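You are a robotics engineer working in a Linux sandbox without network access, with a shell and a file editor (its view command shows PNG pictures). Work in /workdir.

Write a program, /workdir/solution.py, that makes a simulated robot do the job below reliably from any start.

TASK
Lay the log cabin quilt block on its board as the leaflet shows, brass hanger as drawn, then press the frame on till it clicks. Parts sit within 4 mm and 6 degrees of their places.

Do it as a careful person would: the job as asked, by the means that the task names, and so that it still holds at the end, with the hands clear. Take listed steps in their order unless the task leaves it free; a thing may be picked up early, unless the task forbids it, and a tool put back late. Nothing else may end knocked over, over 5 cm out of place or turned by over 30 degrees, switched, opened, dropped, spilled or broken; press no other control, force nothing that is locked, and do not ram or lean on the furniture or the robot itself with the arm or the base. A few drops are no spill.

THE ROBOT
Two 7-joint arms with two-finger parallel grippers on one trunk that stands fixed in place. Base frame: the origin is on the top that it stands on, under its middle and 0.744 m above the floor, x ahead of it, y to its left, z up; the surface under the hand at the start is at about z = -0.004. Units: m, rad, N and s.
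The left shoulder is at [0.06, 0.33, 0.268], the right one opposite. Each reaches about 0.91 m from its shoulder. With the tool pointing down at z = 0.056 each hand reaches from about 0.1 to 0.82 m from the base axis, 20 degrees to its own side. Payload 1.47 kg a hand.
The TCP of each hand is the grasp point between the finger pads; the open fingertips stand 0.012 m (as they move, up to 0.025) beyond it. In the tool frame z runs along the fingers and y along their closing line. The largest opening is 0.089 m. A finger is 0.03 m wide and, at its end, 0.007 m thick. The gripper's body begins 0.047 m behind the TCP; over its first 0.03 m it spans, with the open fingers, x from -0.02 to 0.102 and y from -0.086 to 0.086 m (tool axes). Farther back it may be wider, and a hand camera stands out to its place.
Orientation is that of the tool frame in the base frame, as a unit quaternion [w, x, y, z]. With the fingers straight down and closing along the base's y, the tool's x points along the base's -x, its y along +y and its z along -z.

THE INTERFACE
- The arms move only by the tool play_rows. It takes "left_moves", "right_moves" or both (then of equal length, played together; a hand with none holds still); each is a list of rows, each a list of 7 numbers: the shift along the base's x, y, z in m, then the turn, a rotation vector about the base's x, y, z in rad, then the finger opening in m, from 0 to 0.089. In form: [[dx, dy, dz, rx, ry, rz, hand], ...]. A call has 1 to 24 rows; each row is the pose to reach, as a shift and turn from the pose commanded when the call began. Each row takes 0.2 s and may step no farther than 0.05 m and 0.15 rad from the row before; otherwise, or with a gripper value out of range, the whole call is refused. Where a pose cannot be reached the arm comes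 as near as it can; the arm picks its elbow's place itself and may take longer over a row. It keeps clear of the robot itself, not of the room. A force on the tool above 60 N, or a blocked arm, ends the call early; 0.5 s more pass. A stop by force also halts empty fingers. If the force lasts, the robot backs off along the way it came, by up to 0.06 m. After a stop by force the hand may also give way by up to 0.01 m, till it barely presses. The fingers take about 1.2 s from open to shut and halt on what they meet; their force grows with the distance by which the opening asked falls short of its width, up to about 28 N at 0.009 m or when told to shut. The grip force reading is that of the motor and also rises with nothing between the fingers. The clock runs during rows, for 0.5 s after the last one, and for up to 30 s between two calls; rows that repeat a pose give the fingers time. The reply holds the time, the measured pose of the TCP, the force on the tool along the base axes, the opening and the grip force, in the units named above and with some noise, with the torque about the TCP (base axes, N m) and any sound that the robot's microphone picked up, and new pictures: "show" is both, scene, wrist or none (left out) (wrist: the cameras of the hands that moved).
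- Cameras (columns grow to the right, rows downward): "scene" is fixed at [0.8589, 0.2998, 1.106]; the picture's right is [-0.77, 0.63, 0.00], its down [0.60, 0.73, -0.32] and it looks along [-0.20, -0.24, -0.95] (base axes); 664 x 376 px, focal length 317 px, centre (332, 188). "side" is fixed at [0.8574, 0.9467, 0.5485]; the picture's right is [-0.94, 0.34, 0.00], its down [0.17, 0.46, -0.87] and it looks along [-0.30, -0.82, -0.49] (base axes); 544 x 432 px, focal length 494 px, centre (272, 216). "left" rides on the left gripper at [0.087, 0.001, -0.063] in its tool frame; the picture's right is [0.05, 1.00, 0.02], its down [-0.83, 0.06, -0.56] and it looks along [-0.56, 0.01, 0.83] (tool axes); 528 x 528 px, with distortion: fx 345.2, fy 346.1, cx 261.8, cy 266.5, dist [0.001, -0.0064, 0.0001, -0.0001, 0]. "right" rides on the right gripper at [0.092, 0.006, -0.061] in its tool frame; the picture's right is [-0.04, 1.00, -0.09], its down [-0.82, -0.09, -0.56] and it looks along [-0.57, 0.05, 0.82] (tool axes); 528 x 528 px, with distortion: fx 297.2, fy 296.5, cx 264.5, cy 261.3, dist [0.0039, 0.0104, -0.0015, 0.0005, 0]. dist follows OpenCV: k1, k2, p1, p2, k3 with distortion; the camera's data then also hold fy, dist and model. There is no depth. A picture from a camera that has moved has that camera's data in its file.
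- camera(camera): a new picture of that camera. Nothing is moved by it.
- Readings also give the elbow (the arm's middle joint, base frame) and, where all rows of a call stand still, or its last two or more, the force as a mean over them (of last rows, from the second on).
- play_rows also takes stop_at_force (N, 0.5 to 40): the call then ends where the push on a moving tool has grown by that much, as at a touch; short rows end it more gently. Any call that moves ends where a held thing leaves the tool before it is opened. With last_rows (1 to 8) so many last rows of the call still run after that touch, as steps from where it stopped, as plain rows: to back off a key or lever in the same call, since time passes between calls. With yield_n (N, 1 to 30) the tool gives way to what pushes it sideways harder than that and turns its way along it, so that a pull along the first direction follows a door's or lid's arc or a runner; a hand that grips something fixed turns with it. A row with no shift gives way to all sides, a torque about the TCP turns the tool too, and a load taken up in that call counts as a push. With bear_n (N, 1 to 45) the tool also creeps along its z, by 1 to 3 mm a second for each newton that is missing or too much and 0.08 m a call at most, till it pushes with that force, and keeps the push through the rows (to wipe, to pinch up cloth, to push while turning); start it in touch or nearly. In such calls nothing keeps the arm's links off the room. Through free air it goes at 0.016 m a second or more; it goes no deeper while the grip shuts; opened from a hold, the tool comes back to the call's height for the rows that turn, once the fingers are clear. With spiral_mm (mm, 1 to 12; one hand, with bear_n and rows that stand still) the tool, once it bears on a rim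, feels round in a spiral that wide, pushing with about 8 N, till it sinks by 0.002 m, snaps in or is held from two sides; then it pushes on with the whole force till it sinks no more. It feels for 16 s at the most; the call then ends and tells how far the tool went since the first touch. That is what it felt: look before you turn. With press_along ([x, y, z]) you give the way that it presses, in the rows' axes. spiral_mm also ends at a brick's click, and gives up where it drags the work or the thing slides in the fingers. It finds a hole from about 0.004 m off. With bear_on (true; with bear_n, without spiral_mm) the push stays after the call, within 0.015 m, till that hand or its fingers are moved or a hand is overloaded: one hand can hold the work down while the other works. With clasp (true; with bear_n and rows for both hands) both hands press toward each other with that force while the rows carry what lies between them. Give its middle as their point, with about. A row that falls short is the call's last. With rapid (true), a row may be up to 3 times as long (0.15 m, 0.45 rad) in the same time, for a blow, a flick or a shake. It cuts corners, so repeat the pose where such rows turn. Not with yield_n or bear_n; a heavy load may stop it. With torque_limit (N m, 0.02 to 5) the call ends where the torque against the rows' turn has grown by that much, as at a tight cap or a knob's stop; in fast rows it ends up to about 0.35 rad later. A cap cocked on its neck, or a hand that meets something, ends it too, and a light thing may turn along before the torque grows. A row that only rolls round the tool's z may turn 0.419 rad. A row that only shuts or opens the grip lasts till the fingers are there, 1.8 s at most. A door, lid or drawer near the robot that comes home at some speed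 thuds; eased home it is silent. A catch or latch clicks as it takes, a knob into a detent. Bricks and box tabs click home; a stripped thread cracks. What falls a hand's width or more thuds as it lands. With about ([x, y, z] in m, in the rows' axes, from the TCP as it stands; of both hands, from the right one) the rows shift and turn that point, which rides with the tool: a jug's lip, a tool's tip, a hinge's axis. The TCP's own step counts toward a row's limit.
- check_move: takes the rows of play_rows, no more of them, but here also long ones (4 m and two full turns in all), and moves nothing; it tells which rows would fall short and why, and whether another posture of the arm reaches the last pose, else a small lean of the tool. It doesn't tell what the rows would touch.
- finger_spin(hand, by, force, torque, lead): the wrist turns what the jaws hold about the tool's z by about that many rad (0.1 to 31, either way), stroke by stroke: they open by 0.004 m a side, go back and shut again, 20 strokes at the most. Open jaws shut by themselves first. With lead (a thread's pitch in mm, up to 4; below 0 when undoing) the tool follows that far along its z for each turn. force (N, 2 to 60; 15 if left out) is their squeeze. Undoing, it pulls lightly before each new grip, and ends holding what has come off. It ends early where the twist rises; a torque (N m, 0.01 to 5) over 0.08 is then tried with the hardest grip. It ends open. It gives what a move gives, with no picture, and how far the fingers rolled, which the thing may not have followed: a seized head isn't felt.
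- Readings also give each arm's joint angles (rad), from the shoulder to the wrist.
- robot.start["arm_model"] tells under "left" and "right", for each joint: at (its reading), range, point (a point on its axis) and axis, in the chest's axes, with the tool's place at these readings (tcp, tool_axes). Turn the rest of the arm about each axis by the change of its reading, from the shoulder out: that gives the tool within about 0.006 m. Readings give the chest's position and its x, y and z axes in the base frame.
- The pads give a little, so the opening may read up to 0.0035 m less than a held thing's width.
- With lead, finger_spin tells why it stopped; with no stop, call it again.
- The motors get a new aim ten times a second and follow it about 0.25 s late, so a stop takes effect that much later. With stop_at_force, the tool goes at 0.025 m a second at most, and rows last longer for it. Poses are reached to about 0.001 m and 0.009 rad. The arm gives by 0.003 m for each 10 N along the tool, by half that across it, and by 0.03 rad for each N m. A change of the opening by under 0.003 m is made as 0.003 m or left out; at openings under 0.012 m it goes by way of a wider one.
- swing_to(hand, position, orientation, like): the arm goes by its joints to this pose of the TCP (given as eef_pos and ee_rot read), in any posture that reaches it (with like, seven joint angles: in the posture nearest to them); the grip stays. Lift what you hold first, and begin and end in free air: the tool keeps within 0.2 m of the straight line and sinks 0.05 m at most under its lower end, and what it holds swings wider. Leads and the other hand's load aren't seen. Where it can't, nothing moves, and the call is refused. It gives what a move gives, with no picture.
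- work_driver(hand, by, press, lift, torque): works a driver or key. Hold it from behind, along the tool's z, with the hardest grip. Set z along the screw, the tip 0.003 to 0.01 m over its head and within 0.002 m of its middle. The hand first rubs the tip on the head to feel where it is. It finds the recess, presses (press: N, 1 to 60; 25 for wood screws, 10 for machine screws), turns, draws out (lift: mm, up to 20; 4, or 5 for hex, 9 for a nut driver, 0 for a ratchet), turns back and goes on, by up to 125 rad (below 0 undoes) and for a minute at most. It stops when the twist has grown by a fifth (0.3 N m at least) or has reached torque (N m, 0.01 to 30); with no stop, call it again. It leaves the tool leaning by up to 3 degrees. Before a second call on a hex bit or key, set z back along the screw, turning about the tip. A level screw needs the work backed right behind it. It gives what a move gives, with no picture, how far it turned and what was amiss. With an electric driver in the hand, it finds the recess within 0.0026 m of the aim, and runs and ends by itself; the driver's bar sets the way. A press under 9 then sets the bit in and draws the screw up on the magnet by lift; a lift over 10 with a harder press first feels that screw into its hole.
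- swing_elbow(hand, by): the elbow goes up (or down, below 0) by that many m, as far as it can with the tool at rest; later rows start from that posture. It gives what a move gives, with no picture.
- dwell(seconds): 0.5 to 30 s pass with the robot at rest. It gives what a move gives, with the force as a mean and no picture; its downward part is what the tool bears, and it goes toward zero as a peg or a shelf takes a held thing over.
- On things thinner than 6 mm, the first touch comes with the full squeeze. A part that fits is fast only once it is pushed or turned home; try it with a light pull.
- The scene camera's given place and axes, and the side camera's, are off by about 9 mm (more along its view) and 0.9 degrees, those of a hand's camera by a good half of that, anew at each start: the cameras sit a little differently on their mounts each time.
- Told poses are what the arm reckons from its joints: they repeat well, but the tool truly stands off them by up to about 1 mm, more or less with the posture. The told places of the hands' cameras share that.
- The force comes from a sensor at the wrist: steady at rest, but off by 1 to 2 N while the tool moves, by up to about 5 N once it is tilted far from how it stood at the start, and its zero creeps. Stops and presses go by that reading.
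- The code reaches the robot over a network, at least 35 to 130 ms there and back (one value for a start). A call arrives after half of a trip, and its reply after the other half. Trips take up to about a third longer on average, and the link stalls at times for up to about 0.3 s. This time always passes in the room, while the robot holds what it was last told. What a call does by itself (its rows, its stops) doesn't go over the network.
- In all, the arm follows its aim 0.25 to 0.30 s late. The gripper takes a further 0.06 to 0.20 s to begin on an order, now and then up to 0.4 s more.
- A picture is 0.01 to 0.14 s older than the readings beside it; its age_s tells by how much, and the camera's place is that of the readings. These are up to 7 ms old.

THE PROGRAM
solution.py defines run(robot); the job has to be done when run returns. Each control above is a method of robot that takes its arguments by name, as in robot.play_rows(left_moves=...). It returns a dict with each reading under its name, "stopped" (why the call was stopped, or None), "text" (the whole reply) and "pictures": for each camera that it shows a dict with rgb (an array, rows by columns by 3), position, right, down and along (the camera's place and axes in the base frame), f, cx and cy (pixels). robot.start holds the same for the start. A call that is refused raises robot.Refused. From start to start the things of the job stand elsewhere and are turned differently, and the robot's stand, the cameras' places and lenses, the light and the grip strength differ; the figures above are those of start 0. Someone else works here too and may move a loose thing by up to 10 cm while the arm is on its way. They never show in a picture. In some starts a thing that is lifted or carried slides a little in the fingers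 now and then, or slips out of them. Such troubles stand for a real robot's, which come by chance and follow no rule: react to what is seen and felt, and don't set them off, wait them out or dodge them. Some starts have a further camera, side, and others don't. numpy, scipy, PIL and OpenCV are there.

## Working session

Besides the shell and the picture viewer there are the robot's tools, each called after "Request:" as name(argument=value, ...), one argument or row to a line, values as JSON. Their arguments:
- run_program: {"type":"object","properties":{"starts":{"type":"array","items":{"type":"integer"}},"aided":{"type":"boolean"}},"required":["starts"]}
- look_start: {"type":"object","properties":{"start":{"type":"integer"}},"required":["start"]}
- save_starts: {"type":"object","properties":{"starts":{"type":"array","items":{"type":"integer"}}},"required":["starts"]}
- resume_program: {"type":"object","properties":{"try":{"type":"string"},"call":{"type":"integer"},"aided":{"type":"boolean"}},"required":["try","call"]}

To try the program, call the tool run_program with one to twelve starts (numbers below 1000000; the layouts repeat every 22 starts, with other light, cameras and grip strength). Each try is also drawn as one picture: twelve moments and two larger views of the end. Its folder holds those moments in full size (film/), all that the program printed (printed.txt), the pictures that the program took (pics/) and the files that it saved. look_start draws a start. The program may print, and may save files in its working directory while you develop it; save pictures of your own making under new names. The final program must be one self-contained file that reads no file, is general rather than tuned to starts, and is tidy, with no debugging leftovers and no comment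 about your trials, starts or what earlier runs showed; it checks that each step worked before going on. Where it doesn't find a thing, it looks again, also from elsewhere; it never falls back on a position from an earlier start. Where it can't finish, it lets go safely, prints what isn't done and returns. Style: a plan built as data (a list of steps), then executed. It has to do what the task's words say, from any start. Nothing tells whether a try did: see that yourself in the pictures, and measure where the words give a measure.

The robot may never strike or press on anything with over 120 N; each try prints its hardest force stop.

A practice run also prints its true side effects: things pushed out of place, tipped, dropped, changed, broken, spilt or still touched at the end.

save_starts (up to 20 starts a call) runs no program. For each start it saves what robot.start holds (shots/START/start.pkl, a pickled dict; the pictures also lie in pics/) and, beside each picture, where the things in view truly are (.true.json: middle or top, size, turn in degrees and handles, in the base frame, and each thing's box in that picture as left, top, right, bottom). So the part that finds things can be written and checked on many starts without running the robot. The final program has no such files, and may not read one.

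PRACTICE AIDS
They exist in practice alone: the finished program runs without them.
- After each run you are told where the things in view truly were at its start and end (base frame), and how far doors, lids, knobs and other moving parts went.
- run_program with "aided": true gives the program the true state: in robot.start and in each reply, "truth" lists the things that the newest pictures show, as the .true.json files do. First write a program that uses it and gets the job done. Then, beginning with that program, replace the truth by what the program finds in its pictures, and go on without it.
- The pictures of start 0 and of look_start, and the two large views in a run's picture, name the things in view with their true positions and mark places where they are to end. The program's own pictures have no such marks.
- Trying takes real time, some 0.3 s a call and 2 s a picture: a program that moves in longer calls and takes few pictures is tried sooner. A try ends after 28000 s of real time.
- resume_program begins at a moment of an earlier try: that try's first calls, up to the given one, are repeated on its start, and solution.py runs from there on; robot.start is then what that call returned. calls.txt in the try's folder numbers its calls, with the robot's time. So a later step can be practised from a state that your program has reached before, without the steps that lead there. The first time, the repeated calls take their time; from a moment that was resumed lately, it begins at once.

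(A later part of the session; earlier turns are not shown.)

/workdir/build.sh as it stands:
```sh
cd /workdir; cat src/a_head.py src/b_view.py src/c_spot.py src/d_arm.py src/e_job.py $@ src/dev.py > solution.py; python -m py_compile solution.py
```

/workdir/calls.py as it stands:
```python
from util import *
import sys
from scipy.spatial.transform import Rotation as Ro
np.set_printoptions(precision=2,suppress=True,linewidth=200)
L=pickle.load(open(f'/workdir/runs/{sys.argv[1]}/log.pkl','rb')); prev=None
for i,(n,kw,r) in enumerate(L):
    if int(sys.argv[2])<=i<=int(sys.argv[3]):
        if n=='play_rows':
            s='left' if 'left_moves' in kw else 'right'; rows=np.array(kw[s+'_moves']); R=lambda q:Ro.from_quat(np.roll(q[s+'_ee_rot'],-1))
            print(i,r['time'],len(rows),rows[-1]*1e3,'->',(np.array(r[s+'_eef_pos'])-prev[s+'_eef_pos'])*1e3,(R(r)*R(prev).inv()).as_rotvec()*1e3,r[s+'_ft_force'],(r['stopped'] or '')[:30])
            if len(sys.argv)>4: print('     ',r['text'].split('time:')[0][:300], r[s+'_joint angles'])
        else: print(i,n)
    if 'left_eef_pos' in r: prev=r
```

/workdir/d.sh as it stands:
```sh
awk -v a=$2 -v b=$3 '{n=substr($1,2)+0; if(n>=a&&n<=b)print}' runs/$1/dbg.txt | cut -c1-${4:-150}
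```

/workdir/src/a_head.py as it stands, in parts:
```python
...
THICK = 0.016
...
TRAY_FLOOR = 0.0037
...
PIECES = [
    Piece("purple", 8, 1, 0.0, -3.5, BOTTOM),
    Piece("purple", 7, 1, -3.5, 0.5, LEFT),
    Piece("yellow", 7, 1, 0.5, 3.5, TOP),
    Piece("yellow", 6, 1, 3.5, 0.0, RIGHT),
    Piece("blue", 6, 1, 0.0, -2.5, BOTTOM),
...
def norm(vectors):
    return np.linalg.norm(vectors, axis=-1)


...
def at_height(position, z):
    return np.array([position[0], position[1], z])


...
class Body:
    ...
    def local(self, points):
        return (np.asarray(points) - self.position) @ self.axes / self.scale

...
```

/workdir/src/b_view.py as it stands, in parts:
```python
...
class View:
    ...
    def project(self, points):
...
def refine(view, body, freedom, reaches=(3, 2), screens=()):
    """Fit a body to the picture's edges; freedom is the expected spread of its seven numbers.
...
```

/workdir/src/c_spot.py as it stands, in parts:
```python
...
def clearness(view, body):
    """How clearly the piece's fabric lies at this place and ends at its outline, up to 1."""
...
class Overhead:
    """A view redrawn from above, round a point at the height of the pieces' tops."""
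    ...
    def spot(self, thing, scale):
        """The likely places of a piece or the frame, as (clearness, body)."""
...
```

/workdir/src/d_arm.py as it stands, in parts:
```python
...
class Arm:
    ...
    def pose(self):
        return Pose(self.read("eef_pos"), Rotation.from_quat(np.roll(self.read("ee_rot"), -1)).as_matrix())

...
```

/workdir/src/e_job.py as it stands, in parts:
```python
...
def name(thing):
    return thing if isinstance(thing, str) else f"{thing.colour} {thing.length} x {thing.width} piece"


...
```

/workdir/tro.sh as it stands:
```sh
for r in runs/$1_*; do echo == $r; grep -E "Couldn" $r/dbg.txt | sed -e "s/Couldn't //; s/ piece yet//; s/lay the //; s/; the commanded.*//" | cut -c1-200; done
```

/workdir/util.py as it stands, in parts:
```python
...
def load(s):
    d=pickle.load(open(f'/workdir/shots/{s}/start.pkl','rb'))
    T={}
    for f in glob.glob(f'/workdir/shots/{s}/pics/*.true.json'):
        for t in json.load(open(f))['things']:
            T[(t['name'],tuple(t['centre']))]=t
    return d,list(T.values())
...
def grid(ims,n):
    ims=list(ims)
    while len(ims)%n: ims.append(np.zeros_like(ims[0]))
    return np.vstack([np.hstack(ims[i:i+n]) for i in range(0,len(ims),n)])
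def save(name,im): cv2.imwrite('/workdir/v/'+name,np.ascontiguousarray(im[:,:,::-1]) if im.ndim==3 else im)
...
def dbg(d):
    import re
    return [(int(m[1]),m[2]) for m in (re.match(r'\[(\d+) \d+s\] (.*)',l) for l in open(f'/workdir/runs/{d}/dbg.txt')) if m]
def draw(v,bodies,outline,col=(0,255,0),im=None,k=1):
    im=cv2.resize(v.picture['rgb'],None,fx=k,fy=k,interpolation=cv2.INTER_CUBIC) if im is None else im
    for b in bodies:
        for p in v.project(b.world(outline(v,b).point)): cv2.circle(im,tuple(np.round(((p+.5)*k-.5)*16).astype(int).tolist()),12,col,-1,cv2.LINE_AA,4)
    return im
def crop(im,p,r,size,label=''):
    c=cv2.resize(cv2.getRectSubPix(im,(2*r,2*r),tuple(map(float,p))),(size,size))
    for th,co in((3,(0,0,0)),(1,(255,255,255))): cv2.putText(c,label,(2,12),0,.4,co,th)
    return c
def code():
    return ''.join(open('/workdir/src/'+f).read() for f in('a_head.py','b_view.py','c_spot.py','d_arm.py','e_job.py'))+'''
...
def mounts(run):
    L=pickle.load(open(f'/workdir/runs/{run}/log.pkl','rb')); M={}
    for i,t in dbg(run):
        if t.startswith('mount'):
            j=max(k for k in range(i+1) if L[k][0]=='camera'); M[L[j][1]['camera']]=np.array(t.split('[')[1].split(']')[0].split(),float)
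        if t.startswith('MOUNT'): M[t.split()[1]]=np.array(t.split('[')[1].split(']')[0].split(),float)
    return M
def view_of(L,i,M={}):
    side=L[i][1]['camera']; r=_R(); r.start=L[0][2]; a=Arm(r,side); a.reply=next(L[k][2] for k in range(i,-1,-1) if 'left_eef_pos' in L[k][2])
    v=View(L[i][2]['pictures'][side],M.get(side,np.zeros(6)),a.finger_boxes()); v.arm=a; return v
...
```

Request:
run_program(
  starts=[14,17,20,4,6,10],
  aided=true,
)

```text
start 14: the program ran to its end; ended at 979 s after 679 calls; force stops 0; side effects: block is still touched; picture: runs/024_start14/film.png
truly, at the start (base frame, m): hearth square middle [0.599, -0.31, 0.011], turned -74.0 degrees; quilt strip middle [0.502, 0.618, 0.007], turned -155.0 degrees; quilt strip middle [0.62, 0.327, 0.011], turned 70.0 degrees; quilt strip middle [0.493, -0.151, 0.011], turned 90.0 degrees; quilt strip middle [0.627, -0.157, 0.011], turned 106.0 degrees; quilt strip middle [0.441, -0.299, 0.011], turned 93.0 degrees; quilt strip middle [0.642, -0.301, 0.011], turned -79.0 degrees; quilt strip middle [0.425, -0.157, 0.011], turned 107.0 degrees; quilt strip middle [0.511, -0.287, 0.011], turned 126.0 degrees; quilt strip middle [0.623, 0.456, 0.011], turned 85.0 degrees; quilt strip middle [0.582, 0.389, 0.011], turned 86.0 degrees; quilt strip middle [0.592, -0.171, 0.011], turned 110.0 degrees; quilt strip middle [0.546, -0.208, 0.011], turned -86.0 degrees; block frame middle [0.458, 0.451, 0.014], turned -97.0 degrees; leaflet middle [0.253, -0.27, 0.131], turned 88.0 degrees; backing board middle [0.495, 0.048, 0.009], turned 96.0 degrees
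truly, at the end (base frame, m): hearth square middle [0.595, -0.311, 0.011], turned -75.0 degrees; quilt strip middle [0.502, 0.618, 0.007], turned -155.0 degrees; quilt strip middle [0.62, 0.327, 0.011], turned 70.0 degrees; quilt strip middle [0.493, -0.151, 0.011], turned 90.0 degrees; quilt strip middle [0.627, -0.157, 0.011], turned 106.0 degrees; quilt strip middle [0.425, -0.252, 0.255], turned -82.0 degrees; quilt strip middle [0.457, 0.052, 0.019], turned 96.0 degrees; quilt strip middle [0.505, -0.003, 0.019], turned 6.0 degrees; quilt strip middle [0.56, 0.054, 0.019], turned -84.0 degrees; quilt strip middle [0.502, 0.119, 0.019], turned 6.0 degrees; quilt strip middle [0.437, 0.051, 0.019], turned -84.0 degrees; quilt strip middle [0.507, -0.023, 0.019], turned -174.0 degrees; quilt strip middle [0.579, 0.056, 0.019], turned -84.0 degrees; block frame middle [0.458, 0.451, 0.014], turned -97.0 degrees; leaflet middle [0.253, -0.27, 0.131], turned 88.0 degrees; strip tray middle [0.542, -0.232, 0.005], turned 97.0 degrees
MB 318 real 1118 32 [679 979s] Not done: lay the pink 4 x 1 piece; lay the teal 4 x 1 piec

start 17: the program ran to its end; ended at 1098 s after 691 calls; force stops 0; side effects: block is still touched; picture: runs/024_start17/film.png
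truly, at the start (base frame, m): hearth square middle [0.593, -0.341, 0.011], turned -94.0 degrees; quilt strip middle [0.586, 0.555, 0.007], turned 38.0 degrees; quilt strip middle [0.518, -0.179, 0.011], turned 93.0 degrees; quilt strip middle [0.698, 0.29, 0.011], turned -92.0 degrees; quilt strip middle [0.656, -0.218, 0.011], turned -113.0 degrees; quilt strip middle [0.435, -0.32, 0.011], turned -107.0 degrees; quilt strip middle [0.452, -0.18, 0.011], turned 78.0 degrees; quilt strip middle [0.652, -0.341, 0.011], turned -102.0 degrees; quilt strip middle [0.704, 0.438, 0.011], turned -91.0 degrees; quilt strip middle [0.498, -0.309, 0.011], turned -101.0 degrees; quilt strip middle [0.612, -0.209, 0.011], turned -102.0 degrees; quilt strip middle [0.649, 0.328, 0.011], turned -95.0 degrees; quilt strip middle [0.561, -0.238, 0.011], turned -106.0 degrees; block frame middle [0.51, 0.383, 0.015], turned -87.0 degrees; leaflet middle [0.269, -0.282, 0.132], turned 81.0 degrees; backing board middle [0.522, 0.033, 0.009], turned 82.0 degrees
truly, at the end (base frame, m): hearth square middle [0.593, -0.341, 0.011], turned -94.0 degrees; quilt strip middle [0.586, 0.555, 0.007], turned 38.0 degrees; quilt strip middle [0.518, -0.179, 0.011], turned 94.0 degrees; quilt strip middle [0.698, 0.29, 0.011], turned -92.0 degrees; quilt strip middle [0.656, -0.218, 0.011], turned -113.0 degrees; quilt strip middle [0.437, -0.247, 0.241], turned 106.0 degrees; quilt strip middle [0.496, 0.042, 0.019], turned 83.0 degrees; quilt strip middle [0.528, -0.024, 0.019], turned 173.0 degrees; quilt strip middle [0.594, 0.018, 0.019], turned 83.0 degrees; quilt strip middle [0.552, 0.094, 0.019], turned 173.0 degrees; quilt strip middle [0.476, 0.044, 0.019], turned -97.0 degrees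; quilt strip middle [0.526, -0.043, 0.019], turned 173.0 degrees; quilt strip middle [0.613, 0.017, 0.019], turned -97.0 degrees; block frame middle [0.51, 0.383, 0.015], turned -87.0 degrees; leaflet middle [0.269, -0.282, 0.132], turned 81.0 degrees; strip tray middle [0.559, -0.259, 0.005], turned 80.0 degrees
MB 318 real 1258 36 [691 1098s] Not done: lay the pink 4 x 1 piece; lay the teal 4 x 1 pie

start 20: the program ran to its end; ended at 908 s after 640 calls; force stops 0; side effects: block is still touched; picture: runs/024_start20/film.png
truly, at the start (base frame, m): hearth square middle [0.563, -0.401, 0.011], turned 172.0 degrees; quilt strip middle [0.644, 0.512, 0.007], turned -42.0 degrees; quilt strip middle [0.7, 0.24, 0.011], turned -122.0 degrees; quilt strip middle [0.52, -0.227, 0.011], turned 73.0 degrees; quilt strip middle [0.421, -0.318, 0.011], turned -91.0 degrees; quilt strip middle [0.653, -0.239, 0.011], turned -94.0 degrees; quilt strip middle [0.637, -0.389, 0.016], turned 58.0 degrees; quilt strip middle [0.469, -0.209, 0.011], turned -118.0 degrees; quilt strip middle [0.488, -0.324, 0.011], turned -94.0 degrees; quilt strip middle [0.687, 0.396, 0.011], turned -87.0 degrees; quilt strip middle [0.623, 0.264, 0.011], turned 84.0 degrees; quilt strip middle [0.586, -0.292, 0.011], turned 70.0 degrees; quilt strip middle [0.538, -0.294, 0.011], turned -104.0 degrees; block frame middle [0.489, 0.335, 0.014], turned -93.0 degrees; leaflet middle [0.258, -0.217, 0.132], turned 85.0 degrees; backing board middle [0.572, 0.019, 0.009], turned 77.0 degrees
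truly, at the end (base frame, m): hearth square middle [0.563, -0.401, 0.011], turned 172.0 degrees; quilt strip middle [0.644, 0.512, 0.007], turned -42.0 degrees; quilt strip middle [0.7, 0.24, 0.011], turned -122.0 degrees; quilt strip middle [0.52, -0.227, 0.011], turned 73.0 degrees; quilt strip middle [0.421, -0.318, 0.011], turned -91.0 degrees; quilt strip middle [0.601, -0.099, 0.254], turned 145.0 degrees; quilt strip middle [0.54, 0.034, 0.019], turned 77.0 degrees; quilt strip middle [0.566, -0.03, 0.019], turned 167.0 degrees; quilt strip middle [0.632, 0.004, 0.019], turned -103.0 degrees; quilt strip middle [0.6, 0.081, 0.019], turned 167.0 degrees; quilt strip middle [0.521, 0.039, 0.019], turned -103.0 degrees; quilt strip middle [0.561, -0.049, 0.019], turned -13.0 degrees; quilt strip middle [0.65, 0.0, 0.019], turned -103.0 degrees; block frame middle [0.489, 0.335, 0.014], turned -93.0 degrees; backing board middle [0.574, 0.018, 0.009], turned 77.0 degrees; strip tray middle [0.538, -0.294, 0.005], turned 76.0 degrees
MB 320 real 1079 32 [640 908s] Not done: lay the pink 4 x 1 piece; lay the teal 4 x 1 piec

start 4: the program ran to its end; ended at 1012 s after 685 calls; force stops 0; side effects: block is still touched; picture: runs/024_start4/film.png
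truly, at the start (base frame, m): hearth square middle [0.614, -0.399, 0.008], turned 162.0 degrees; quilt strip middle [0.593, 0.54, 0.004], turned -170.0 degrees; quilt strip middle [0.521, -0.214, 0.008], turned 119.0 degrees; quilt strip middle [0.651, 0.257, 0.008], turned 77.0 degrees; quilt strip middle [0.449, -0.381, 0.008], turned -63.0 degrees; quilt strip middle [0.682, -0.257, 0.008], turned -126.0 degrees; quilt strip middle [0.456, -0.229, 0.008], turned 103.0 degrees; quilt strip middle [0.672, -0.389, 0.008], turned -111.0 degrees; quilt strip middle [0.508, -0.333, 0.008], turned 77.0 degrees; quilt strip middle [0.624, 0.414, 0.008], turned -96.0 degrees; quilt strip middle [0.617, -0.277, 0.008], turned -99.0 degrees; quilt strip middle [0.571, 0.321, 0.008], turned -97.0 degrees; quilt strip middle [0.569, -0.28, 0.008], turned -90.0 degrees; block frame middle [0.449, 0.341, 0.011], turned -96.0 degrees; leaflet middle [0.235, -0.33, 0.129], turned 99.0 degrees; backing board middle [0.514, 0.033, 0.006], turned 55.0 degrees
truly, at the end (base frame, m): hearth square middle [0.614, -0.399, 0.008], turned 162.0 degrees; quilt strip middle [0.593, 0.54, 0.004], turned -170.0 degrees; quilt strip middle [0.521, -0.214, 0.008], turned 120.0 degrees; quilt strip middle [0.651, 0.257, 0.008], turned 77.0 degrees; quilt strip middle [0.449, -0.381, 0.008], turned -63.0 degrees; quilt strip middle [0.6, -0.108, 0.238], turned -161.0 degrees; quilt strip middle [0.489, 0.057, 0.016], turned -124.0 degrees; quilt strip middle [0.489, -0.013, 0.016], turned 146.0 degrees; quilt strip middle [0.565, -0.005, 0.016], turned 56.0 degrees; quilt strip middle [0.563, 0.079, 0.016], turned 146.0 degrees; quilt strip middle [0.474, 0.069, 0.016], turned -124.0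 degrees; quilt strip middle [0.478, -0.029, 0.016], turned 146.0 degrees; quilt strip middle [0.581, -0.016, 0.016], turned -124.0 degrees; block frame middle [0.447, 0.341, 0.011], turned -96.0 degrees; backing board middle [0.515, 0.029, 0.006], turned 56.0 degrees; strip tray middle [0.563, -0.3, 0.002], turned 84.0 degrees
MB 321 real 1181 31 [685 1012s] Not done: lay the pink 4 x 1 piece; lay the teal 4 x 1 pie

start 6: the program ran to its end; ended at 688 s after 470 calls; force stops 0; side effects: block is still touched; picture: runs/024_start6/film.png
truly, at the start (base frame, m): hearth square middle [0.566, -0.338, 0.007], turned -48.0 degrees; quilt strip middle [0.587, 0.587, 0.004], turned -87.0 degrees; quilt strip middle [0.493, -0.137, 0.007], turned 110.0 degrees; quilt strip middle [0.736, 0.304, 0.008], turned -102.0 degrees; quilt strip middle [0.424, -0.311, 0.007], turned 68.0 degrees; quilt strip middle [0.621, -0.172, 0.007], turned -82.0 degrees; quilt strip middle [0.636, -0.312, 0.007], turned -83.0 degrees; quilt strip middle [0.433, -0.142, 0.007], turned -97.0 degrees; quilt strip middle [0.478, -0.264, 0.007], turned -75.0 degrees; quilt strip middle [0.714, 0.419, 0.008], turned 81.0 degrees; quilt strip middle [0.585, -0.176, 0.007], turned -90.0 degrees; quilt strip middle [0.67, 0.358, 0.008], turned -99.0 degrees; quilt strip middle [0.531, -0.232, 0.007], turned 85.0 degrees; block frame middle [0.527, 0.402, 0.011], turned 175.0 degrees; leaflet middle [0.233, -0.241, 0.128], turned 85.0 degrees; backing board middle [0.5, 0.093, 0.006], turned 69.0 degrees
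truly, at the end (base frame, m): hearth square middle [0.568, -0.338, 0.007], turned -48.0 degrees; quilt strip middle [0.587, 0.587, 0.004], turned -87.0 degrees; quilt strip middle [0.495, -0.136, 0.007], turned 110.0 degrees; quilt strip middle [0.736, 0.304, 0.008], turned -102.0 degrees; quilt strip middle [0.426, -0.31, 0.007], turned 68.0 degrees; quilt strip middle [0.625, -0.171, 0.007], turned -83.0 degrees; quilt strip middle [0.638, -0.311, 0.007], turned -83.0 degrees; quilt strip middle [0.435, -0.142, 0.007], turned -97.0 degrees; quilt strip middle [0.46, -0.231, 0.241], turned -74.0 degrees; quilt strip middle [0.539, 0.156, 0.016], turned -21.0 degrees; quilt strip middle [0.451, 0.125, 0.016], turned -111.0 degrees; quilt strip middle [0.478, 0.027, 0.016], turned 159.0 degrees; quilt strip middle [0.579, 0.064, 0.016], turned 69.0 degrees; block frame middle [0.527, 0.402, 0.011], turned 175.0 degrees; strip tray middle [0.533, -0.232, 0.001], turned 87.0 degrees; leaflet middle [0.233, -0.241, 0.128], turned 85.0 degrees
MB 317 real 810 29 [470 688s] Not done: lay the blue 6 x 1 piece; lay the blue 5 x 1 piec

start 10: the program ran to its end; ended at 619 s after 413 calls; force stops 0; side effects: block is still touched; picture: runs/024_start10/film.png
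truly, at the start (base frame, m): hearth square middle [0.609, -0.294, 0.008], turned 117.0 degrees; quilt strip middle [0.52, 0.62, 0.004], turned 92.0 degrees; quilt strip middle [0.638, 0.367, 0.007], turned 89.0 degrees; quilt strip middle [0.502, -0.151, 0.008], turned -81.0 degrees; quilt strip middle [0.443, -0.287, 0.008], turned -101.0 degrees; quilt strip middle [0.666, -0.144, 0.008], turned -104.0 degrees; quilt strip middle [0.656, -0.267, 0.008], turned -87.0 degrees; quilt strip middle [0.45, -0.151, 0.008], turned -90.0 degrees; quilt strip middle [0.49, -0.272, 0.008], turned 83.0 degrees; quilt strip middle [0.607, 0.489, 0.007], turned -59.0 degrees; quilt strip middle [0.586, 0.38, 0.007], turned -71.0 degrees; quilt strip middle [0.596, -0.173, 0.008], turned -97.0 degrees; quilt strip middle [0.547, -0.225, 0.008], turned -95.0 degrees; block frame middle [0.432, 0.43, 0.011], turned -88.0 degrees; leaflet middle [0.236, -0.174, 0.129], turned 94.0 degrees; backing board middle [0.509, 0.069, 0.006], turned 146.0 degrees
truly, at the end (base frame, m): hearth square middle [0.609, -0.294, 0.008], turned 117.0 degrees; quilt strip middle [0.52, 0.62, 0.004], turned 92.0 degrees; quilt strip middle [0.638, 0.367, 0.007], turned 89.0 degrees; quilt strip middle [0.503, -0.151, 0.008], turned -81.0 degrees; quilt strip middle [0.443, -0.286, 0.008], turned -101.0 degrees; quilt strip middle [0.666, -0.144, 0.008], turned -104.0 degrees; quilt strip middle [0.657, -0.267, 0.008], turned -87.0 degrees; quilt strip middle [0.45, -0.151, 0.008], turned -90.0 degrees; quilt strip middle [0.476, -0.215, 0.239], turned -92.0 degrees; quilt strip middle [0.459, 0.115, 0.015], turned 57.0 degrees; quilt strip middle [0.472, 0.026, 0.015], turned -33.0 degrees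; quilt strip middle [0.569, 0.033, 0.015], turned -123.0 degrees; quilt strip middle [0.554, 0.135, 0.015], turned 147.0 degrees; block frame middle [0.432, 0.43, 0.011], turned -88.0 degrees; strip tray middle [0.554, -0.219, 0.002], turned 85.0 degrees; leaflet middle [0.236, -0.174, 0.129], turned 94.0 degrees
MB 317 real 740 26 [413 619s] Not done: lay the blue 6 x 1 piece; lay the blue 5 x 1 piec
```

```bash
cd /workdir && sh build.sh; sh tro.sh 024 | cut -c1-130
```

```text
== runs/024_start10
[118 210s] purple 7 x 1: INJECTED [0.586, -0.118, 0.013] tilt 5
[209 360s] yellow 7 x 1: INJECTED [0.585, 0.319, 0.013] tilt 6
[326 527s] blue 6 x 1: INJECTED [0.545, 0.042, 0.027] tilt 12
[347 561s] blue 6 x 1: the left arm didn't arrive (it fell short)
[350 564s] blue 6 x 1: the left arm didn't arrive (it fell short)
[353 567s] blue 6 x 1: the left arm didn't arrive (it fell short)
[356 570s] blue 6 x 1: the left arm didn't arrive (it fell short)
[359 572s] blue 6 x 1: the left arm didn't arrive (it fell short)
[362 575s] blue 6 x 1: the left arm didn't arrive (it fell short)
[365 578s] blue 6 x 1: the left arm didn't arrive (it fell short)
[368 580s] blue 6 x 1: the left arm didn't arrive (it fell short)
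[371 583s] blue 6 x 1: the left arm didn't arrive (it fell short)
[374 586s] blue 6 x 1: the left arm didn't arrive (it fell short)
[377 588s] blue 6 x 1: the left arm didn't arrive (it fell short)
[380 591s] take the hands clear yet: the left arm didn't arrive (it fell short)
[383 593s] take the hands clear yet: the left arm didn't arrive (it fell short)
[386 596s] take the hands clear yet: the left arm didn't arrive (it fell short)
[389 598s] take the hands clear yet: the left arm didn't arrive (it fell short)
[392 601s] take the hands clear yet: the left arm didn't arrive (it fell short)
[395 604s] take the hands clear yet: the left arm didn't arrive (it fell short)
[398 606s] take the hands clear yet: the left arm didn't arrive (it fell short)
[401 609s] take the hands clear yet: the left arm didn't arrive (it fell short)
[404 611s] take the hands clear yet: the left arm didn't arrive (it fell short)
[407 614s] take the hands clear yet: the left arm didn't arrive (it fell short)
[410 616s] take the hands clear yet: the left arm didn't arrive (it fell short)
[413 619s] take the hands clear yet: the left arm didn't arrive (it fell short)
== runs/024_start14
[79 142s] purple 8 x 1: INJECTED [0.555, -0.17, 0.011] tilt 0
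[136 227s] purple 7 x 1: INJECTED [0.561, -0.065, 0.022] tilt 9
[254 396s] yellow 6 x 1: INJECTED [0.609, 0.242, 0.013] tilt 7
[333 514s] blue 6 x 1: INJECTED [0.522, -0.265, 0.011] tilt 0
[390 592s] blue 5 x 1: INJECTED [0.46, -0.093, 0.02] tilt 8
[397 605s] blue 5 x 1: the right arm didn't arrive (it fell short)
[457 689s] blue 5 x 1: it doesn't come to lie where it can be taken
[513 765s] pink 5 x 1: INJECTED [0.627, -0.157, 0.011] tilt 0
[591 880s] pink 4 x 1: INJECTED [0.519, -0.005, 0.035] tilt 0
[613 916s] pink 4 x 1: the left arm didn't arrive (it fell short)
[616 920s] pink 4 x 1: the left arm didn't arrive (it fell short)
[619 922s] pink 4 x 1: the left arm didn't arrive (it fell short)
[622 925s] pink 4 x 1: the left arm didn't arrive (it fell short)
[625 928s] pink 4 x 1: the left arm didn't arrive (it fell short)
[628 931s] pink 4 x 1: the left arm didn't arrive (it fell short)
[631 934s] pink 4 x 1: the left arm didn't arrive (it fell short)
[634 936s] pink 4 x 1: the left arm didn't arrive (it fell short)
[637 939s] pink 4 x 1: the left arm didn't arrive (it fell short)
[640 942s] pink 4 x 1: the left arm didn't arrive (it fell short)
[643 944s] pink 4 x 1: the left arm didn't arrive (it fell short)
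[646 947s] take the hands clear yet: the left arm didn't arrive (it fell short)
[649 950s] take the hands clear yet: the left arm didn't arrive (it fell short)
[652 953s] take the hands clear yet: the left arm didn't arrive (it fell short)
[655 955s] take the hands clear yet: the left arm didn't arrive (it fell short)
[658 960s] take the hands clear yet: the left arm didn't arrive (it fell short)
[661 964s] take the hands clear yet: the left arm didn't arrive (it fell short)
[664 966s] take the hands clear yet: the left arm didn't arrive (it fell short)
[667 969s] take the hands clear yet: the left arm didn't arrive (it fell short)
[670 972s] take the hands clear yet: the left arm didn't arrive (it fell short)
[673 974s] take the hands clear yet: the left arm didn't arrive (it fell short)
[676 977s] take the hands clear yet: the left arm didn't arrive (it fell short)
[679 979s] take the hands clear yet: the left arm didn't arrive (it fell short)
== runs/024_start17
[79 157s] purple 8 x 1: INJECTED [0.612, -0.209, 0.011] tilt 0
[130 236s] purple 7 x 1: it isn't under the fingers
[148 267s] purple 7 x 1: INJECTED [0.593, 0.154, 0.014] tilt 10
[227 376s] yellow 7 x 1: INJECTED [0.573, -0.024, 0.032] tilt 11
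[239 403s] yellow 7 x 1: nothing was felt there
[247 426s] yellow 7 x 1: nothing was felt there
[255 441s] yellow 7 x 1: nothing was felt there
[263 457s] yellow 7 x 1: nothing was felt there
[272 481s] yellow 7 x 1: nothing was felt there
[280 502s] yellow 7 x 1: the left arm didn't arrive (it fell short)
[442 754s] blue 5 x 1: INJECTED [0.557, -0.003, 0.03] tilt 13
[519 871s] pink 5 x 1: INJECTED [0.597, 0.019, 0.019] tilt 0
[604 999s] pink 4 x 1: INJECTED [0.526, -0.043, 0.019] tilt 0
[625 1038s] pink 4 x 1: the left arm didn't arrive (it fell short)
[628 1040s] pink 4 x 1: the left arm didn't arrive (it fell short)
[631 1043s] pink 4 x 1: the left arm didn't arrive (it fell short)
[634 1046s] pink 4 x 1: the left arm didn't arrive (it fell short)
[637 1049s] pink 4 x 1: the left arm didn't arrive (it fell short)
[640 1051s] pink 4 x 1: the left arm didn't arrive (it fell short)
[643 1054s] pink 4 x 1: the left arm didn't arrive (it fell short)
[646 1057s] pink 4 x 1: the left arm didn't arrive (it fell short)
[649 1060s] pink 4 x 1: the left arm didn't arrive (it fell short)
[652 1063s] pink 4 x 1: the left arm didn't arrive (it fell short)
[655 1066s] pink 4 x 1: the left arm didn't arrive (it fell short)
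[658 1068s] take the hands clear yet: the left arm didn't arrive (it fell short)
[661 1071s] take the hands clear yet: the left arm didn't arrive (it fell short)
[664 1074s] take the hands clear yet: the left arm didn't arrive (it fell short)
[667 1076s] take the hands clear yet: the left arm didn't arrive (it fell short)
[670 1079s] take the hands clear yet: the left arm didn't arrive (it fell short)
[673 1082s] take the hands clear yet: the left arm didn't arrive (it fell short)
[676 1084s] take the hands clear yet: the left arm didn't arrive (it fell short)
[679 1087s] take the hands clear yet: the left arm didn't arrive (it fell short)
[682 1090s] take the hands clear yet: the left arm didn't arrive (it fell short)
[685 1092s] take the hands clear yet: the left arm didn't arrive (it fell short)
[688 1095s] take the hands clear yet: the left arm didn't arrive (it fell short)
[691 1098s] take the hands clear yet: the left arm didn't arrive (it fell short)
== runs/024_start20
[117 204s] purple 7 x 1: INJECTED [0.651, 0.002, 0.019] tilt 0
[180 292s] yellow 7 x 1: INJECTED [0.603, 0.07, 0.024] tilt 6
[198 317s] yellow 7 x 1: the left arm didn't arrive (stopped in row 12 (left hand): the held thing left the tool
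[219 346s] yellow 7 x 1: the left arm didn't arrive (it fell short)
[280 429s] yellow 6 x 1: INJECTED [0.688, 0.373, 0.011] tilt 0
[298 458s] yellow 6 x 1: it slid in the fingers
[362 550s] blue 6 x 1: it slid in the fingers
[475 713s] pink 5 x 1: INJECTED [0.609, -0.187, 0.018] tilt 20
[552 816s] pink 4 x 1: INJECTED [0.632, 0.004, 0.019] tilt 0
[574 853s] pink 4 x 1: the left arm didn't arrive (it fell short)
[577 856s] pink 4 x 1: the left arm didn't arrive (it fell short)
[580 858s] pink 4 x 1: the left arm didn't arrive (it fell short)
[583 861s] pink 4 x 1: the left arm didn't arrive (it fell short)
[586 864s] pink 4 x 1: the left arm didn't arrive (it fell short)
[589 866s] pink 4 x 1: the left arm didn't arrive (it fell short)
[592 869s] pink 4 x 1: the left arm didn't arrive (it fell short)
[595 871s] pink 4 x 1: the left arm didn't arrive (it fell short)
[598 874s] pink 4 x 1: the left arm didn't arrive (it fell short)
[601 876s] pink 4 x 1: the left arm didn't arrive (it fell short)
[604 878s] pink 4 x 1: the left arm didn't arrive (it fell short)
[607 881s] take the hands clear yet: the left arm didn't arrive (it fell short)
[610 883s] take the hands clear yet: the left arm didn't arrive (it fell short)
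[613 886s] take the hands clear yet: the left arm didn't arrive (it fell short)
[616 888s] take the hands clear yet: the left arm didn't arrive (it fell short)
[619 891s] take the hands clear yet: the left arm didn't arrive (it fell short)
[622 893s] take the hands clear yet: the left arm didn't arrive (it fell short)
[625 896s] take the hands clear yet: the left arm didn't arrive (it fell short)
[628 898s] take the hands clear yet: the left arm didn't arrive (it fell short)
[631 900s] take the hands clear yet: the left arm didn't arrive (it fell short)
[634 903s] take the hands clear yet: the left arm didn't arrive (it fell short)
[637 905s] take the hands clear yet: the left arm didn't arrive (it fell short)
[640 908s] take the hands clear yet: the left arm didn't arrive (it fell short)
== runs/024_start4
[80 160s] purple 8 x 1: INJECTED [0.579, -0.208, 0.013] tilt 4
[159 272s] purple 7 x 1: INJECTED [0.561, 0.142, 0.011] tilt 17
[240 393s] yellow 7 x 1: INJECTED [0.631, -0.189, 0.014] tilt 5
[319 512s] yellow 6 x 1: INJECTED [0.471, 0.072, 0.016] tilt 0
[378 592s] blue 6 x 1: INJECTED [0.545, -0.204, 0.021] tilt 8
[455 706s] blue 5 x 1: INJECTED [0.657, -0.236, 0.008] tilt 0
[512 786s] pink 5 x 1: INJECTED [0.526, -0.064, 0.031] tilt 0
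[597 915s] pink 4 x 1: INJECTED [0.565, -0.005, 0.016] tilt 0
[619 952s] pink 4 x 1: the left arm didn't arrive (it fell short)
[622 954s] pink 4 x 1: the left arm didn't arrive (it fell short)
[625 957s] pink 4 x 1: the left arm didn't arrive (it fell short)
[628 960s] pink 4 x 1: the left arm didn't arrive (it fell short)
[631 963s] pink 4 x 1: the left arm didn't arrive (it fell short)
[634 966s] pink 4 x 1: the left arm didn't arrive (it fell short)
[637 968s] pink 4 x 1: the left arm didn't arrive (it fell short)
[640 971s] pink 4 x 1: the left arm didn't arrive (it fell short)
[643 974s] pink 4 x 1: the left arm didn't arrive (it fell short)
[646 977s] pink 4 x 1: the left arm didn't arrive (it fell short)
[649 979s] pink 4 x 1: the left arm didn't arrive (it fell short)
[652 982s] take the hands clear yet: the left arm didn't arrive (it fell short)
[655 985s] take the hands clear yet: the left arm didn't arrive (it fell short)
[658 988s] take the hands clear yet: the left arm didn't arrive (it fell short)
[661 991s] take the hands clear yet: the left arm didn't arrive (it fell short)
[664 993s] take the hands clear yet: the left arm didn't arrive (it fell short)
[667 997s] take the hands clear yet: the left arm didn't arrive (it fell short)
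[670 999s] take the hands clear yet: the left arm didn't arrive (it fell short)
[673 1002s] take the hands clear yet: the left arm didn't arrive (it fell short)
[676 1004s] take the hands clear yet: the left arm didn't arrive (it fell short)
[679 1007s] take the hands clear yet: the left arm didn't arrive (it fell short)
[682 1009s] take the hands clear yet: the left arm didn't arrive (it fell short)
[685 1012s] take the hands clear yet: the left arm didn't arrive (it fell short)
== runs/024_start6
[78 155s] purple 8 x 1: INJECTED [0.585, -0.176, 0.007] tilt 0
[137 241s] purple 7 x 1: INJECTED [0.556, 0.146, 0.022] tilt 8
[219 360s] yellow 7 x 1: INJECTED [0.586, -0.163, 0.011] tilt 3
[244 400s] yellow 7 x 1: the fingers had no room beside it
[324 507s] yellow 6 x 1: INJECTED [0.715, 0.419, 0.008] tilt 0
[382 593s] blue 6 x 1: INJECTED [0.534, 0.011, 0.032] tilt 0
[404 632s] blue 6 x 1: the left arm didn't arrive (it fell short)
[407 635s] blue 6 x 1: the left arm didn't arrive (it fell short)
[410 638s] blue 6 x 1: the left arm didn't arrive (it fell short)
[413 640s] blue 6 x 1: the left arm didn't arrive (it fell short)
[416 643s] blue 6 x 1: the left arm didn't arrive (it fell short)
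[419 645s] blue 6 x 1: the left arm didn't arrive (it fell short)
[422 648s] blue 6 x 1: the left arm didn't arrive (it fell short)
[425 650s] blue 6 x 1: the left arm didn't arrive (it fell short)
[428 653s] blue 6 x 1: the left arm didn't arrive (it fell short)
[431 655s] blue 6 x 1: the left arm didn't arrive (it fell short)
[434 658s] blue 6 x 1: the left arm didn't arrive (it fell short)
[437 660s] take the hands clear yet: the left arm didn't arrive (it fell short)
[440 663s] take the hands clear yet: the left arm didn't arrive (it fell short)
[443 665s] take the hands clear yet: the left arm didn't arrive (it fell short)
[446 668s] take the hands clear yet: the left arm didn't arrive (it fell short)
[449 670s] take the hands clear yet: the left arm didn't arrive (it fell short)
[452 673s] take the hands clear yet: the left arm didn't arrive (it fell short)
[455 675s] take the hands clear yet: the left arm didn't arrive (it fell short)
[458 678s] take the hands clear yet: the left arm didn't arrive (it fell short)
[461 680s] take the hands clear yet: the left arm didn't arrive (it fell short)
[464 683s] take the hands clear yet: the left arm didn't arrive (it fell short)
[467 685s] take the hands clear yet: the left arm didn't arrive (it fell short)
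[470 688s] take the hands clear yet: the left arm didn't arrive (it fell short)
```

```bash
cd /workdir && cat tro.sh; sed -i 's/done *$/done | uniq -c -f2 | cut -c6-150/' tro.sh; F='slip\|fabric\|board'; sh d.sh 024_start14 390 470 110 | grep -v $F; sh d.sh 024_start17 227 300 110 | grep -v $F;  sh d.sh 024_start20 180 240 110 | grep -v $F; python calls.py 024_start14 396 397 v;  python calls.py 024_start17 280 280 v; python calls.py 024_start20 219 219 v
```

```text
for r in runs/$1_*; do echo == $r; grep -E "Couldn" $r/dbg.txt | sed -e "s/Couldn't //; s/ piece yet//; s/lay the //; s/; the commanded.*//" | cut -c1-200; done
[390 592s] Couldn't lay the blue 5 x 1 piece yet: INJECTED [0.46, -0.093, 0.02] tilt 8
[391 594s] LAY blue 5 x 1 piece
[394 597s]    close right 0.88 [ 0.4589 -0.1014  0.0049] [-16.084  -45.9934 -50.7319]
[397 605s] Couldn't lay the blue 5 x 1 piece yet: the right arm didn't arrive (it fell short)
[398 606s] LAY blue 5 x 1 piece
[400 608s]    close right 0.89 [ 0.4576 -0.0956  0.0109] [-1.2798  5.7772  6.0059]
[404 617s]    top 10.58 14.26
[407 619s]    hover 0.29 0.29 [-0.1934 -0.668   0.    ] 0.0186
[410 624s]    gap 0.0199 0.0197 12.6
[411 624s]    held 0.39 [ 0.2064 -0.5384 -0.2192] [-0.      0.0051  0.0062] [-0.2405  0.5408 20.6846]
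[415 632s]    put [0.1496 0.7071 8.508 ]
[420 637s]    close right 0.93 [ 0.424  -0.1566  0.0098] [-1.6676  0.8939 -9.0767]
[424 644s]    top 5.42 8.08
[427 647s]    hover 0.56 0.89 [-0.6151 -0.6369  0.    ] -0.0064
[430 652s]    gap 0.0195 0.0197 12.5
[431 652s]    held 0.59 [-0.7873  0.1258 -0.8181] [ 0.      0.004  -0.0041] [-1.1831 -0.1263 21.3577]
[435 658s]    put [0.2025 0.1303 3.9255]
[440 664s]    close right 0.9 [ 0.4249 -0.1567  0.0101] [-0.8249  1.4032 -4.2465]
[444 672s]    top 5.35 8.25
[447 675s]    hover 0.28 0.65 [ 0.0877 -0.9311  0.    ] -0.0142
[450 680s]    gap 0.0195 0.0197 12.7
[451 680s]    held 0.28 [ 0.4896 -0.0069 -0.0169] [ 0.      0.001  -0.0067] [ 0.0998  0.0069 20.2854]
[455 686s]    put [ 0.4164 -0.0506  5.109 ]
[457 689s] Couldn't lay the blue 5 x 1 piece yet: it doesn't come to lie where it can be taken
[458 691s] LAY blue 5 x 1 piece
[460 692s]    close right 0.9 [ 0.4261 -0.1574  0.0109] [ 0.2281  0.8109 -4.5756]
[464 701s]    top -0.45 3.31
[467 704s]    hover 0.78 2.41 [-0.2321  0.0442  0.    ] -0.003
[470 708s]    gap 0.0195 0.0197 8.4
[227 376s] Couldn't lay the yellow 7 x 1 piece yet: INJECTED [0.573, -0.024, 0.032] tilt 11
[228 378s] LAY yellow 7 x 1 piece
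[239 403s] Couldn't lay the yellow 7 x 1 piece yet: nothing was felt there
[240 405s] LAY yellow 7 x 1 piece
[243 411s]    close left 0.42 [ 0.5722 -0.0291  0.0094] [ 28.6714 -66.7399 -46.5447]
[247 426s] Couldn't lay the yellow 7 x 1 piece yet: nothing was felt there
[248 428s] LAY yellow 7 x 1 piece
[255 441s] Couldn't lay the yellow 7 x 1 piece yet: nothing was felt there
[256 443s] LAY yellow 7 x 1 piece
[259 446s]    close left 0.26 [ 0.5039 -0.0586  0.0122] [-39.6495 -96.23   -43.7369]
[263 457s] Couldn't lay the yellow 7 x 1 piece yet: nothing was felt there
[264 459s] LAY yellow 7 x 1 piece
[268 466s]    close left 0.29 [ 0.5781 -0.0171  0.0385] [ 34.5819 -54.7381 -17.445 ]
[272 481s] Couldn't lay the yellow 7 x 1 piece yet: nothing was felt there
[273 483s] LAY yellow 7 x 1 piece
[277 490s]    close left 0.35 [ 0.5741 -0.0284  0.011 ] [ 30.6097 -66.0203 -44.9643]
[280 502s] Couldn't lay the yellow 7 x 1 piece yet: the left arm didn't arrive (it fell short)
[281 503s] LAY yellow 7 x 1 piece
[288 518s]    close right 0.53 [ 0.5749 -0.0223  0.034 ] [ 0.7731  6.1115 22.9976]
[292 529s]    top 0.39 26.59
[295 531s]    hover 0.45 1.06 [ 1.066  -0.2563  0.    ] -0.0475
[298 536s]    gap 0.0197 0.0194 12.5
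[299 536s]    held 0.45 [ 0.0154 -0.0878  0.0783] [ 0.     -0.0005 -0.0089] [-0.412   0.087  20.3666]
[180 292s] Couldn't lay the yellow 7 x 1 piece yet: INJECTED [0.603, 0.07, 0.024] tilt 6
[181 294s] LAY yellow 7 x 1 piece
[184 296s]    close left 0.93 [0.6015 0.0741 0.0227] [  3.0794  27.1422 -31.394 ]
[188 305s]    top 2.61 18.5
[191 307s]    hover 0.5 1.93 [ 3.8867 -0.2474  0.    ] 0.0009
[194 312s]    gap 0.0192 0.0187 12.7
[195 312s]    held 0.5 [-0.3291  0.06    0.7065] [ 0.     -0.0049  0.0043] [ 0.0699 -0.0572 19.2188]
[198 317s] Couldn't lay the yellow 7 x 1 piece yet: the left arm didn't arrive (stopped in row 12 (left hand):
[199 318s] LAY yellow 7 x 1 piece
[202 321s]    close left 0.74 [0.6227 0.1574 0.0103] [  0.1365 -33.2356 -60.6018]
[206 330s]    top -0.27 3.21
[209 332s]    hover 0.45 1.36 [ 0.295  -0.1716  0.    ] -0.0014
[212 336s]    gap 0.0153 0.0187 6.9
[213 336s]    held 0.25 [-0.1348 -0.3379  0.163 ] [-0.      0.01   -0.0011] [ 0.0111  0.3221 25.4328]
[216 339s]    tip [np.float64(1.0142023287331623), np.float64(0.6899096814222452)]
[218 345s]    put [ 0.8303 -1.5785  2.1289]
[219 346s] Couldn't lay the yellow 7 x 1 piece yet: the left arm didn't arrive (it fell short)
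[223 354s]    put [0.0791 0.3533 2.9578]
[224 356s] LAY yellow 7 x 1 piece
[227 358s]    close left 1.0 [0.6215 0.1618 0.0064] [-1.2757  4.0493 -6.5719]
[231 365s]    top 0.33 -0.07
[234 367s]    hover 1.0 2.63 [ 0.2344 -0.1732  0.    ] 0.0036
[237 372s]    gap 0.0189 0.0187 7.5
[238 372s]    held 0.94 [0.0651 0.127  0.0044] [ 0.     -0.0015  0.0035] [ 0.1713 -0.1211 25.0668]
396 603.7 3 [ 0. -0.  0.  0.  0.  0.  0.] -> [-0.4 -0.1 -0.4] [-1.1   1.67  2.77] [-0.4, -0.2, -0.2] 
       [0.496, 0.199, 0.024, 2.265, -0.012, 0.681, -0.637]
397 604.6 1 [ -0.   0. -30.   0.   0.  -0.   0.] -> [  0.3  -0.7 -26.5] [ 0.  -0.  -1.1] [-3.3, -3.7, 8.6] 
       [0.492, 0.258, 0.026, 2.278, -0.014, 0.607, -0.637]
280 501.6 1 [  0.   0. -30.   0.   0.   0.   0.] -> [  2.5  -2.8 -18.1] [-11.87  -7.69   0.01] [-4.0, 0.9, 16.5] 
       [0.492, 0.716, 0.15, 1.504, -0.115, 0.915, -1.033]
219 346.5 3 [ 0.    0.    0.    0.    0.    0.   23.68] -> [ 0.1 -1.6  2.3] [-1.62 -1.83 -3.72] [0.5, -4.0, 2.1] 
       [-0.602, 0.799, 0.75, 1.965, 0.747, 0.492, -0.517]
```

```bash
cd /workdir && cat > t_tum.py <<'E'
from util import *
import sys,re
exec(code())
C=[]
for run in sys.argv[1:]:
    run=run.split('/')[-1]; L=pickle.load(open(f'runs/{run}/log.pkl','rb')); M=mounts(run); D=dbg(run)
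    m=[t for i,t in D if t.startswith('mount')][-1]; sc=float(m.split(']')[2].split()[0]); z=float(m.split(']')[1].split()[-1])
    for i,t in D:
        if 'INJECTED' not in t or 'frame' in t: continue
        p=next(p for p in PIECES if name(p) in t); k=next(k for k in range(i+1,len(L)) if L[k][0]=='camera')
        for q in L[k][2]['pictures'].values(): q['rgb']=cv2.imdecode(q['rgb'],1)
        v=view_of(L,k,M); c=v.arm.pose.position+v.arm.pose.axes[:,0]*-.01
        f=sorted([x for up in(0,.012,.024) for x in Overhead(v,at_height(c,z+TRAY_FLOOR+THICK*sc+up),.13).spot(p,sc)],key=lambda f:-f[0])
        if not f: print(run,k,'none'); continue
        s,b=f[0]; T=min([t for t in L[k][2]['truth'] if t['name'] in('hearth square','quilt strip') and abs(t['size'][0]-p.length*.02*sc)<.006],key=lambda t:norm(t['centre']-b.position))
        b2,q=refine(v,b,(.01,.005,.015,0,.2,.05,0),(7,5,3,2)); s2=clearness(v,b2)
        print(run,k,name(p),T['tilt'],round(s,2),(b.local(T['centre'])*1e3).round(),'|',round(s2,2),round(q,2),(b2.local(T['centre'])*1e3).round(),round(np.degrees(b2.axes[2,0])))
        if s<.85: C.append(crop(draw(v,[b2],outline,(255,0,0),draw(v,[b],outline,k=2),2),v.project(b.position)*2,260,330,f"{run} {k} {s:.2f} {s2:.2f}"))
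if C: save('a.png',grid(C[:10],5))
E
python t_tum.py runs/024_*
```

```text
024_start10 126 purple 7 x 1 piece 5 0.0 [-3.  1.  6.] | 0.0 0.9 [-2.  1.  8.] 4
024_start10 213 yellow 7 x 1 piece 6 0.97 [0. 0. 6.] | 0.94 0.72 [0. 0. 1.] -4
024_start10 333 blue 6 x 1 piece 12 0.93 [ 0. -5. 11.] | 0.97 0.79 [-1. -3.  6.] -7
024_start14 83 purple 8 x 1 piece 0 0.79 [ 1. -1. -1.] | 0.81 0.75 [ 1. -1. -1.] 1
024_start14 140 purple 7 x 1 piece 9 0.92 [-1. -1. -2.] | 0.89 0.63 [-0. -1. -0.] 5
024_start14 258 yellow 6 x 1 piece 7 0.98 [1. 2. 4.] | 0.97 0.94 [1. 2. 1.] 3
024_start14 337 blue 6 x 1 piece 0 0.95 [-0. -2.  1.] | 0.95 0.86 [-0. -3.  2.] 2
024_start14 394 blue 5 x 1 piece 8 0.89 [ 8.  2. 15.] | 0.88 0.83 [3. 1. 3.] 6
024_start14 517 pink 5 x 1 piece 0 0.98 [-0. -2.  1.] | 0.98 1.0 [-0. -2.  1.] 1
024_start14 599 pink 4 x 1 piece 0 0.99 [1. 2. 0.] | 0.98 0.97 [1. 2. 0.] 0
024_start17 83 purple 8 x 1 piece 0 1.0 [1. 0. 2.] | 1.0 0.83 [1. 0. 2.] 0
024_start17 152 purple 7 x 1 piece 10 0.95 [-2.  1. -5.] | 0.95 0.67 [-2. -0. -2.] -4
024_start17 235 yellow 7 x 1 piece 0 0.22 [-14. -19.   7.] | 0.11 0.45 [-14. -19.   7.] 1
024_start17 446 blue 5 x 1 piece 13 0.7 [-0. -5. 15.] | 0.79 0.81 [-1. -3.  8.] -7
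024_start17 527 pink 5 x 1 piece 0 0.99 [-0.  1.  1.] | 0.99 0.92 [0. 1. 2.] 2
024_start17 611 pink 4 x 1 piece 120 0.71 [-10.  -2. -14.] | 0.71 0.79 [ -5.  -1. -10.] -10
024_start20 121 purple 7 x 1 piece 180 1.0 [-1. -0. -0.] | 1.0 0.98 [-1.  2.  4.] -4
024_start20 184 yellow 7 x 1 piece 6 0.99 [ 2.  0. -7.] | 0.98 0.96 [-1.  0.  8.] 9
024_start20 284 yellow 6 x 1 piece 0 0.99 [-1.  0.  1.] | 0.98 0.89 [-3.  0.  4.] 1
024_start20 479 pink 5 x 1 piece 20 0.81 [-1.  1.  3.] | 0.56 0.67 [-2. -2. -5.] 9
024_start20 560 pink 4 x 1 piece 0 0.98 [-0.  0.  1.] | 0.98 0.94 [-0.  0.  1.] 0
024_start4 84 purple 8 x 1 piece 4 0.99 [4. 2. 9.] | 0.99 0.67 [4. 2. 9.] 0
024_start4 163 purple 7 x 1 piece 17 0.94 [ 0. -0. -6.] | 0.95 0.6 [ 0. -0. -6.] 0
024_start4 244 yellow 7 x 1 piece 5 0.26 [-11.  -2.  -6.] | 0.02 0.34 [-14.  -0.  -2.] -10
024_start4 323 yellow 6 x 1 piece 0 0.94 [-0. -1. -1.] | 0.97 0.86 [-1.  0.  5.] 5
024_start4 382 blue 6 x 1 piece 8 0.81 [ -6.  -2. -10.] | 0.81 0.86 [-1. -0. -1.] -5
024_start4 459 blue 5 x 1 piece 0 0.86 [1. 0. 2.] | 0.84 0.81 [ 0. -0. -1.] 1
024_start4 520 pink 5 x 1 piece 0 0.99 [ 0.  0. -0.] | 0.98 1.0 [ 0. -0. -1.] 1
024_start4 605 pink 4 x 1 piece 0 0.98 [-3. -1.  8.] | 0.98 0.88 [-0.  0. -0.] -1
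024_start6 82 purple 8 x 1 piece 0 1.0 [0. 0. 2.] | 1.0 0.92 [1. 0. 3.] 1
024_start6 141 purple 7 x 1 piece 8 0.91 [ 0. -0.  6.] | 0.9 0.73 [0. 0. 5.] 1
024_start6 223 yellow 7 x 1 piece 3 0.99 [ 1.  1. -1.] | 0.99 0.81 [1. 1. 1.] 4
024_start6 328 yellow 6 x 1 piece 0 0.99 [-2. -1.  5.] | 0.99 1.0 [-3. -1. 11.] 4
024_start6 390 blue 6 x 1 piece 0 0.99 [ 1. -1.  6.] | 0.99 0.86 [ 1. -1.  6.] 0
```

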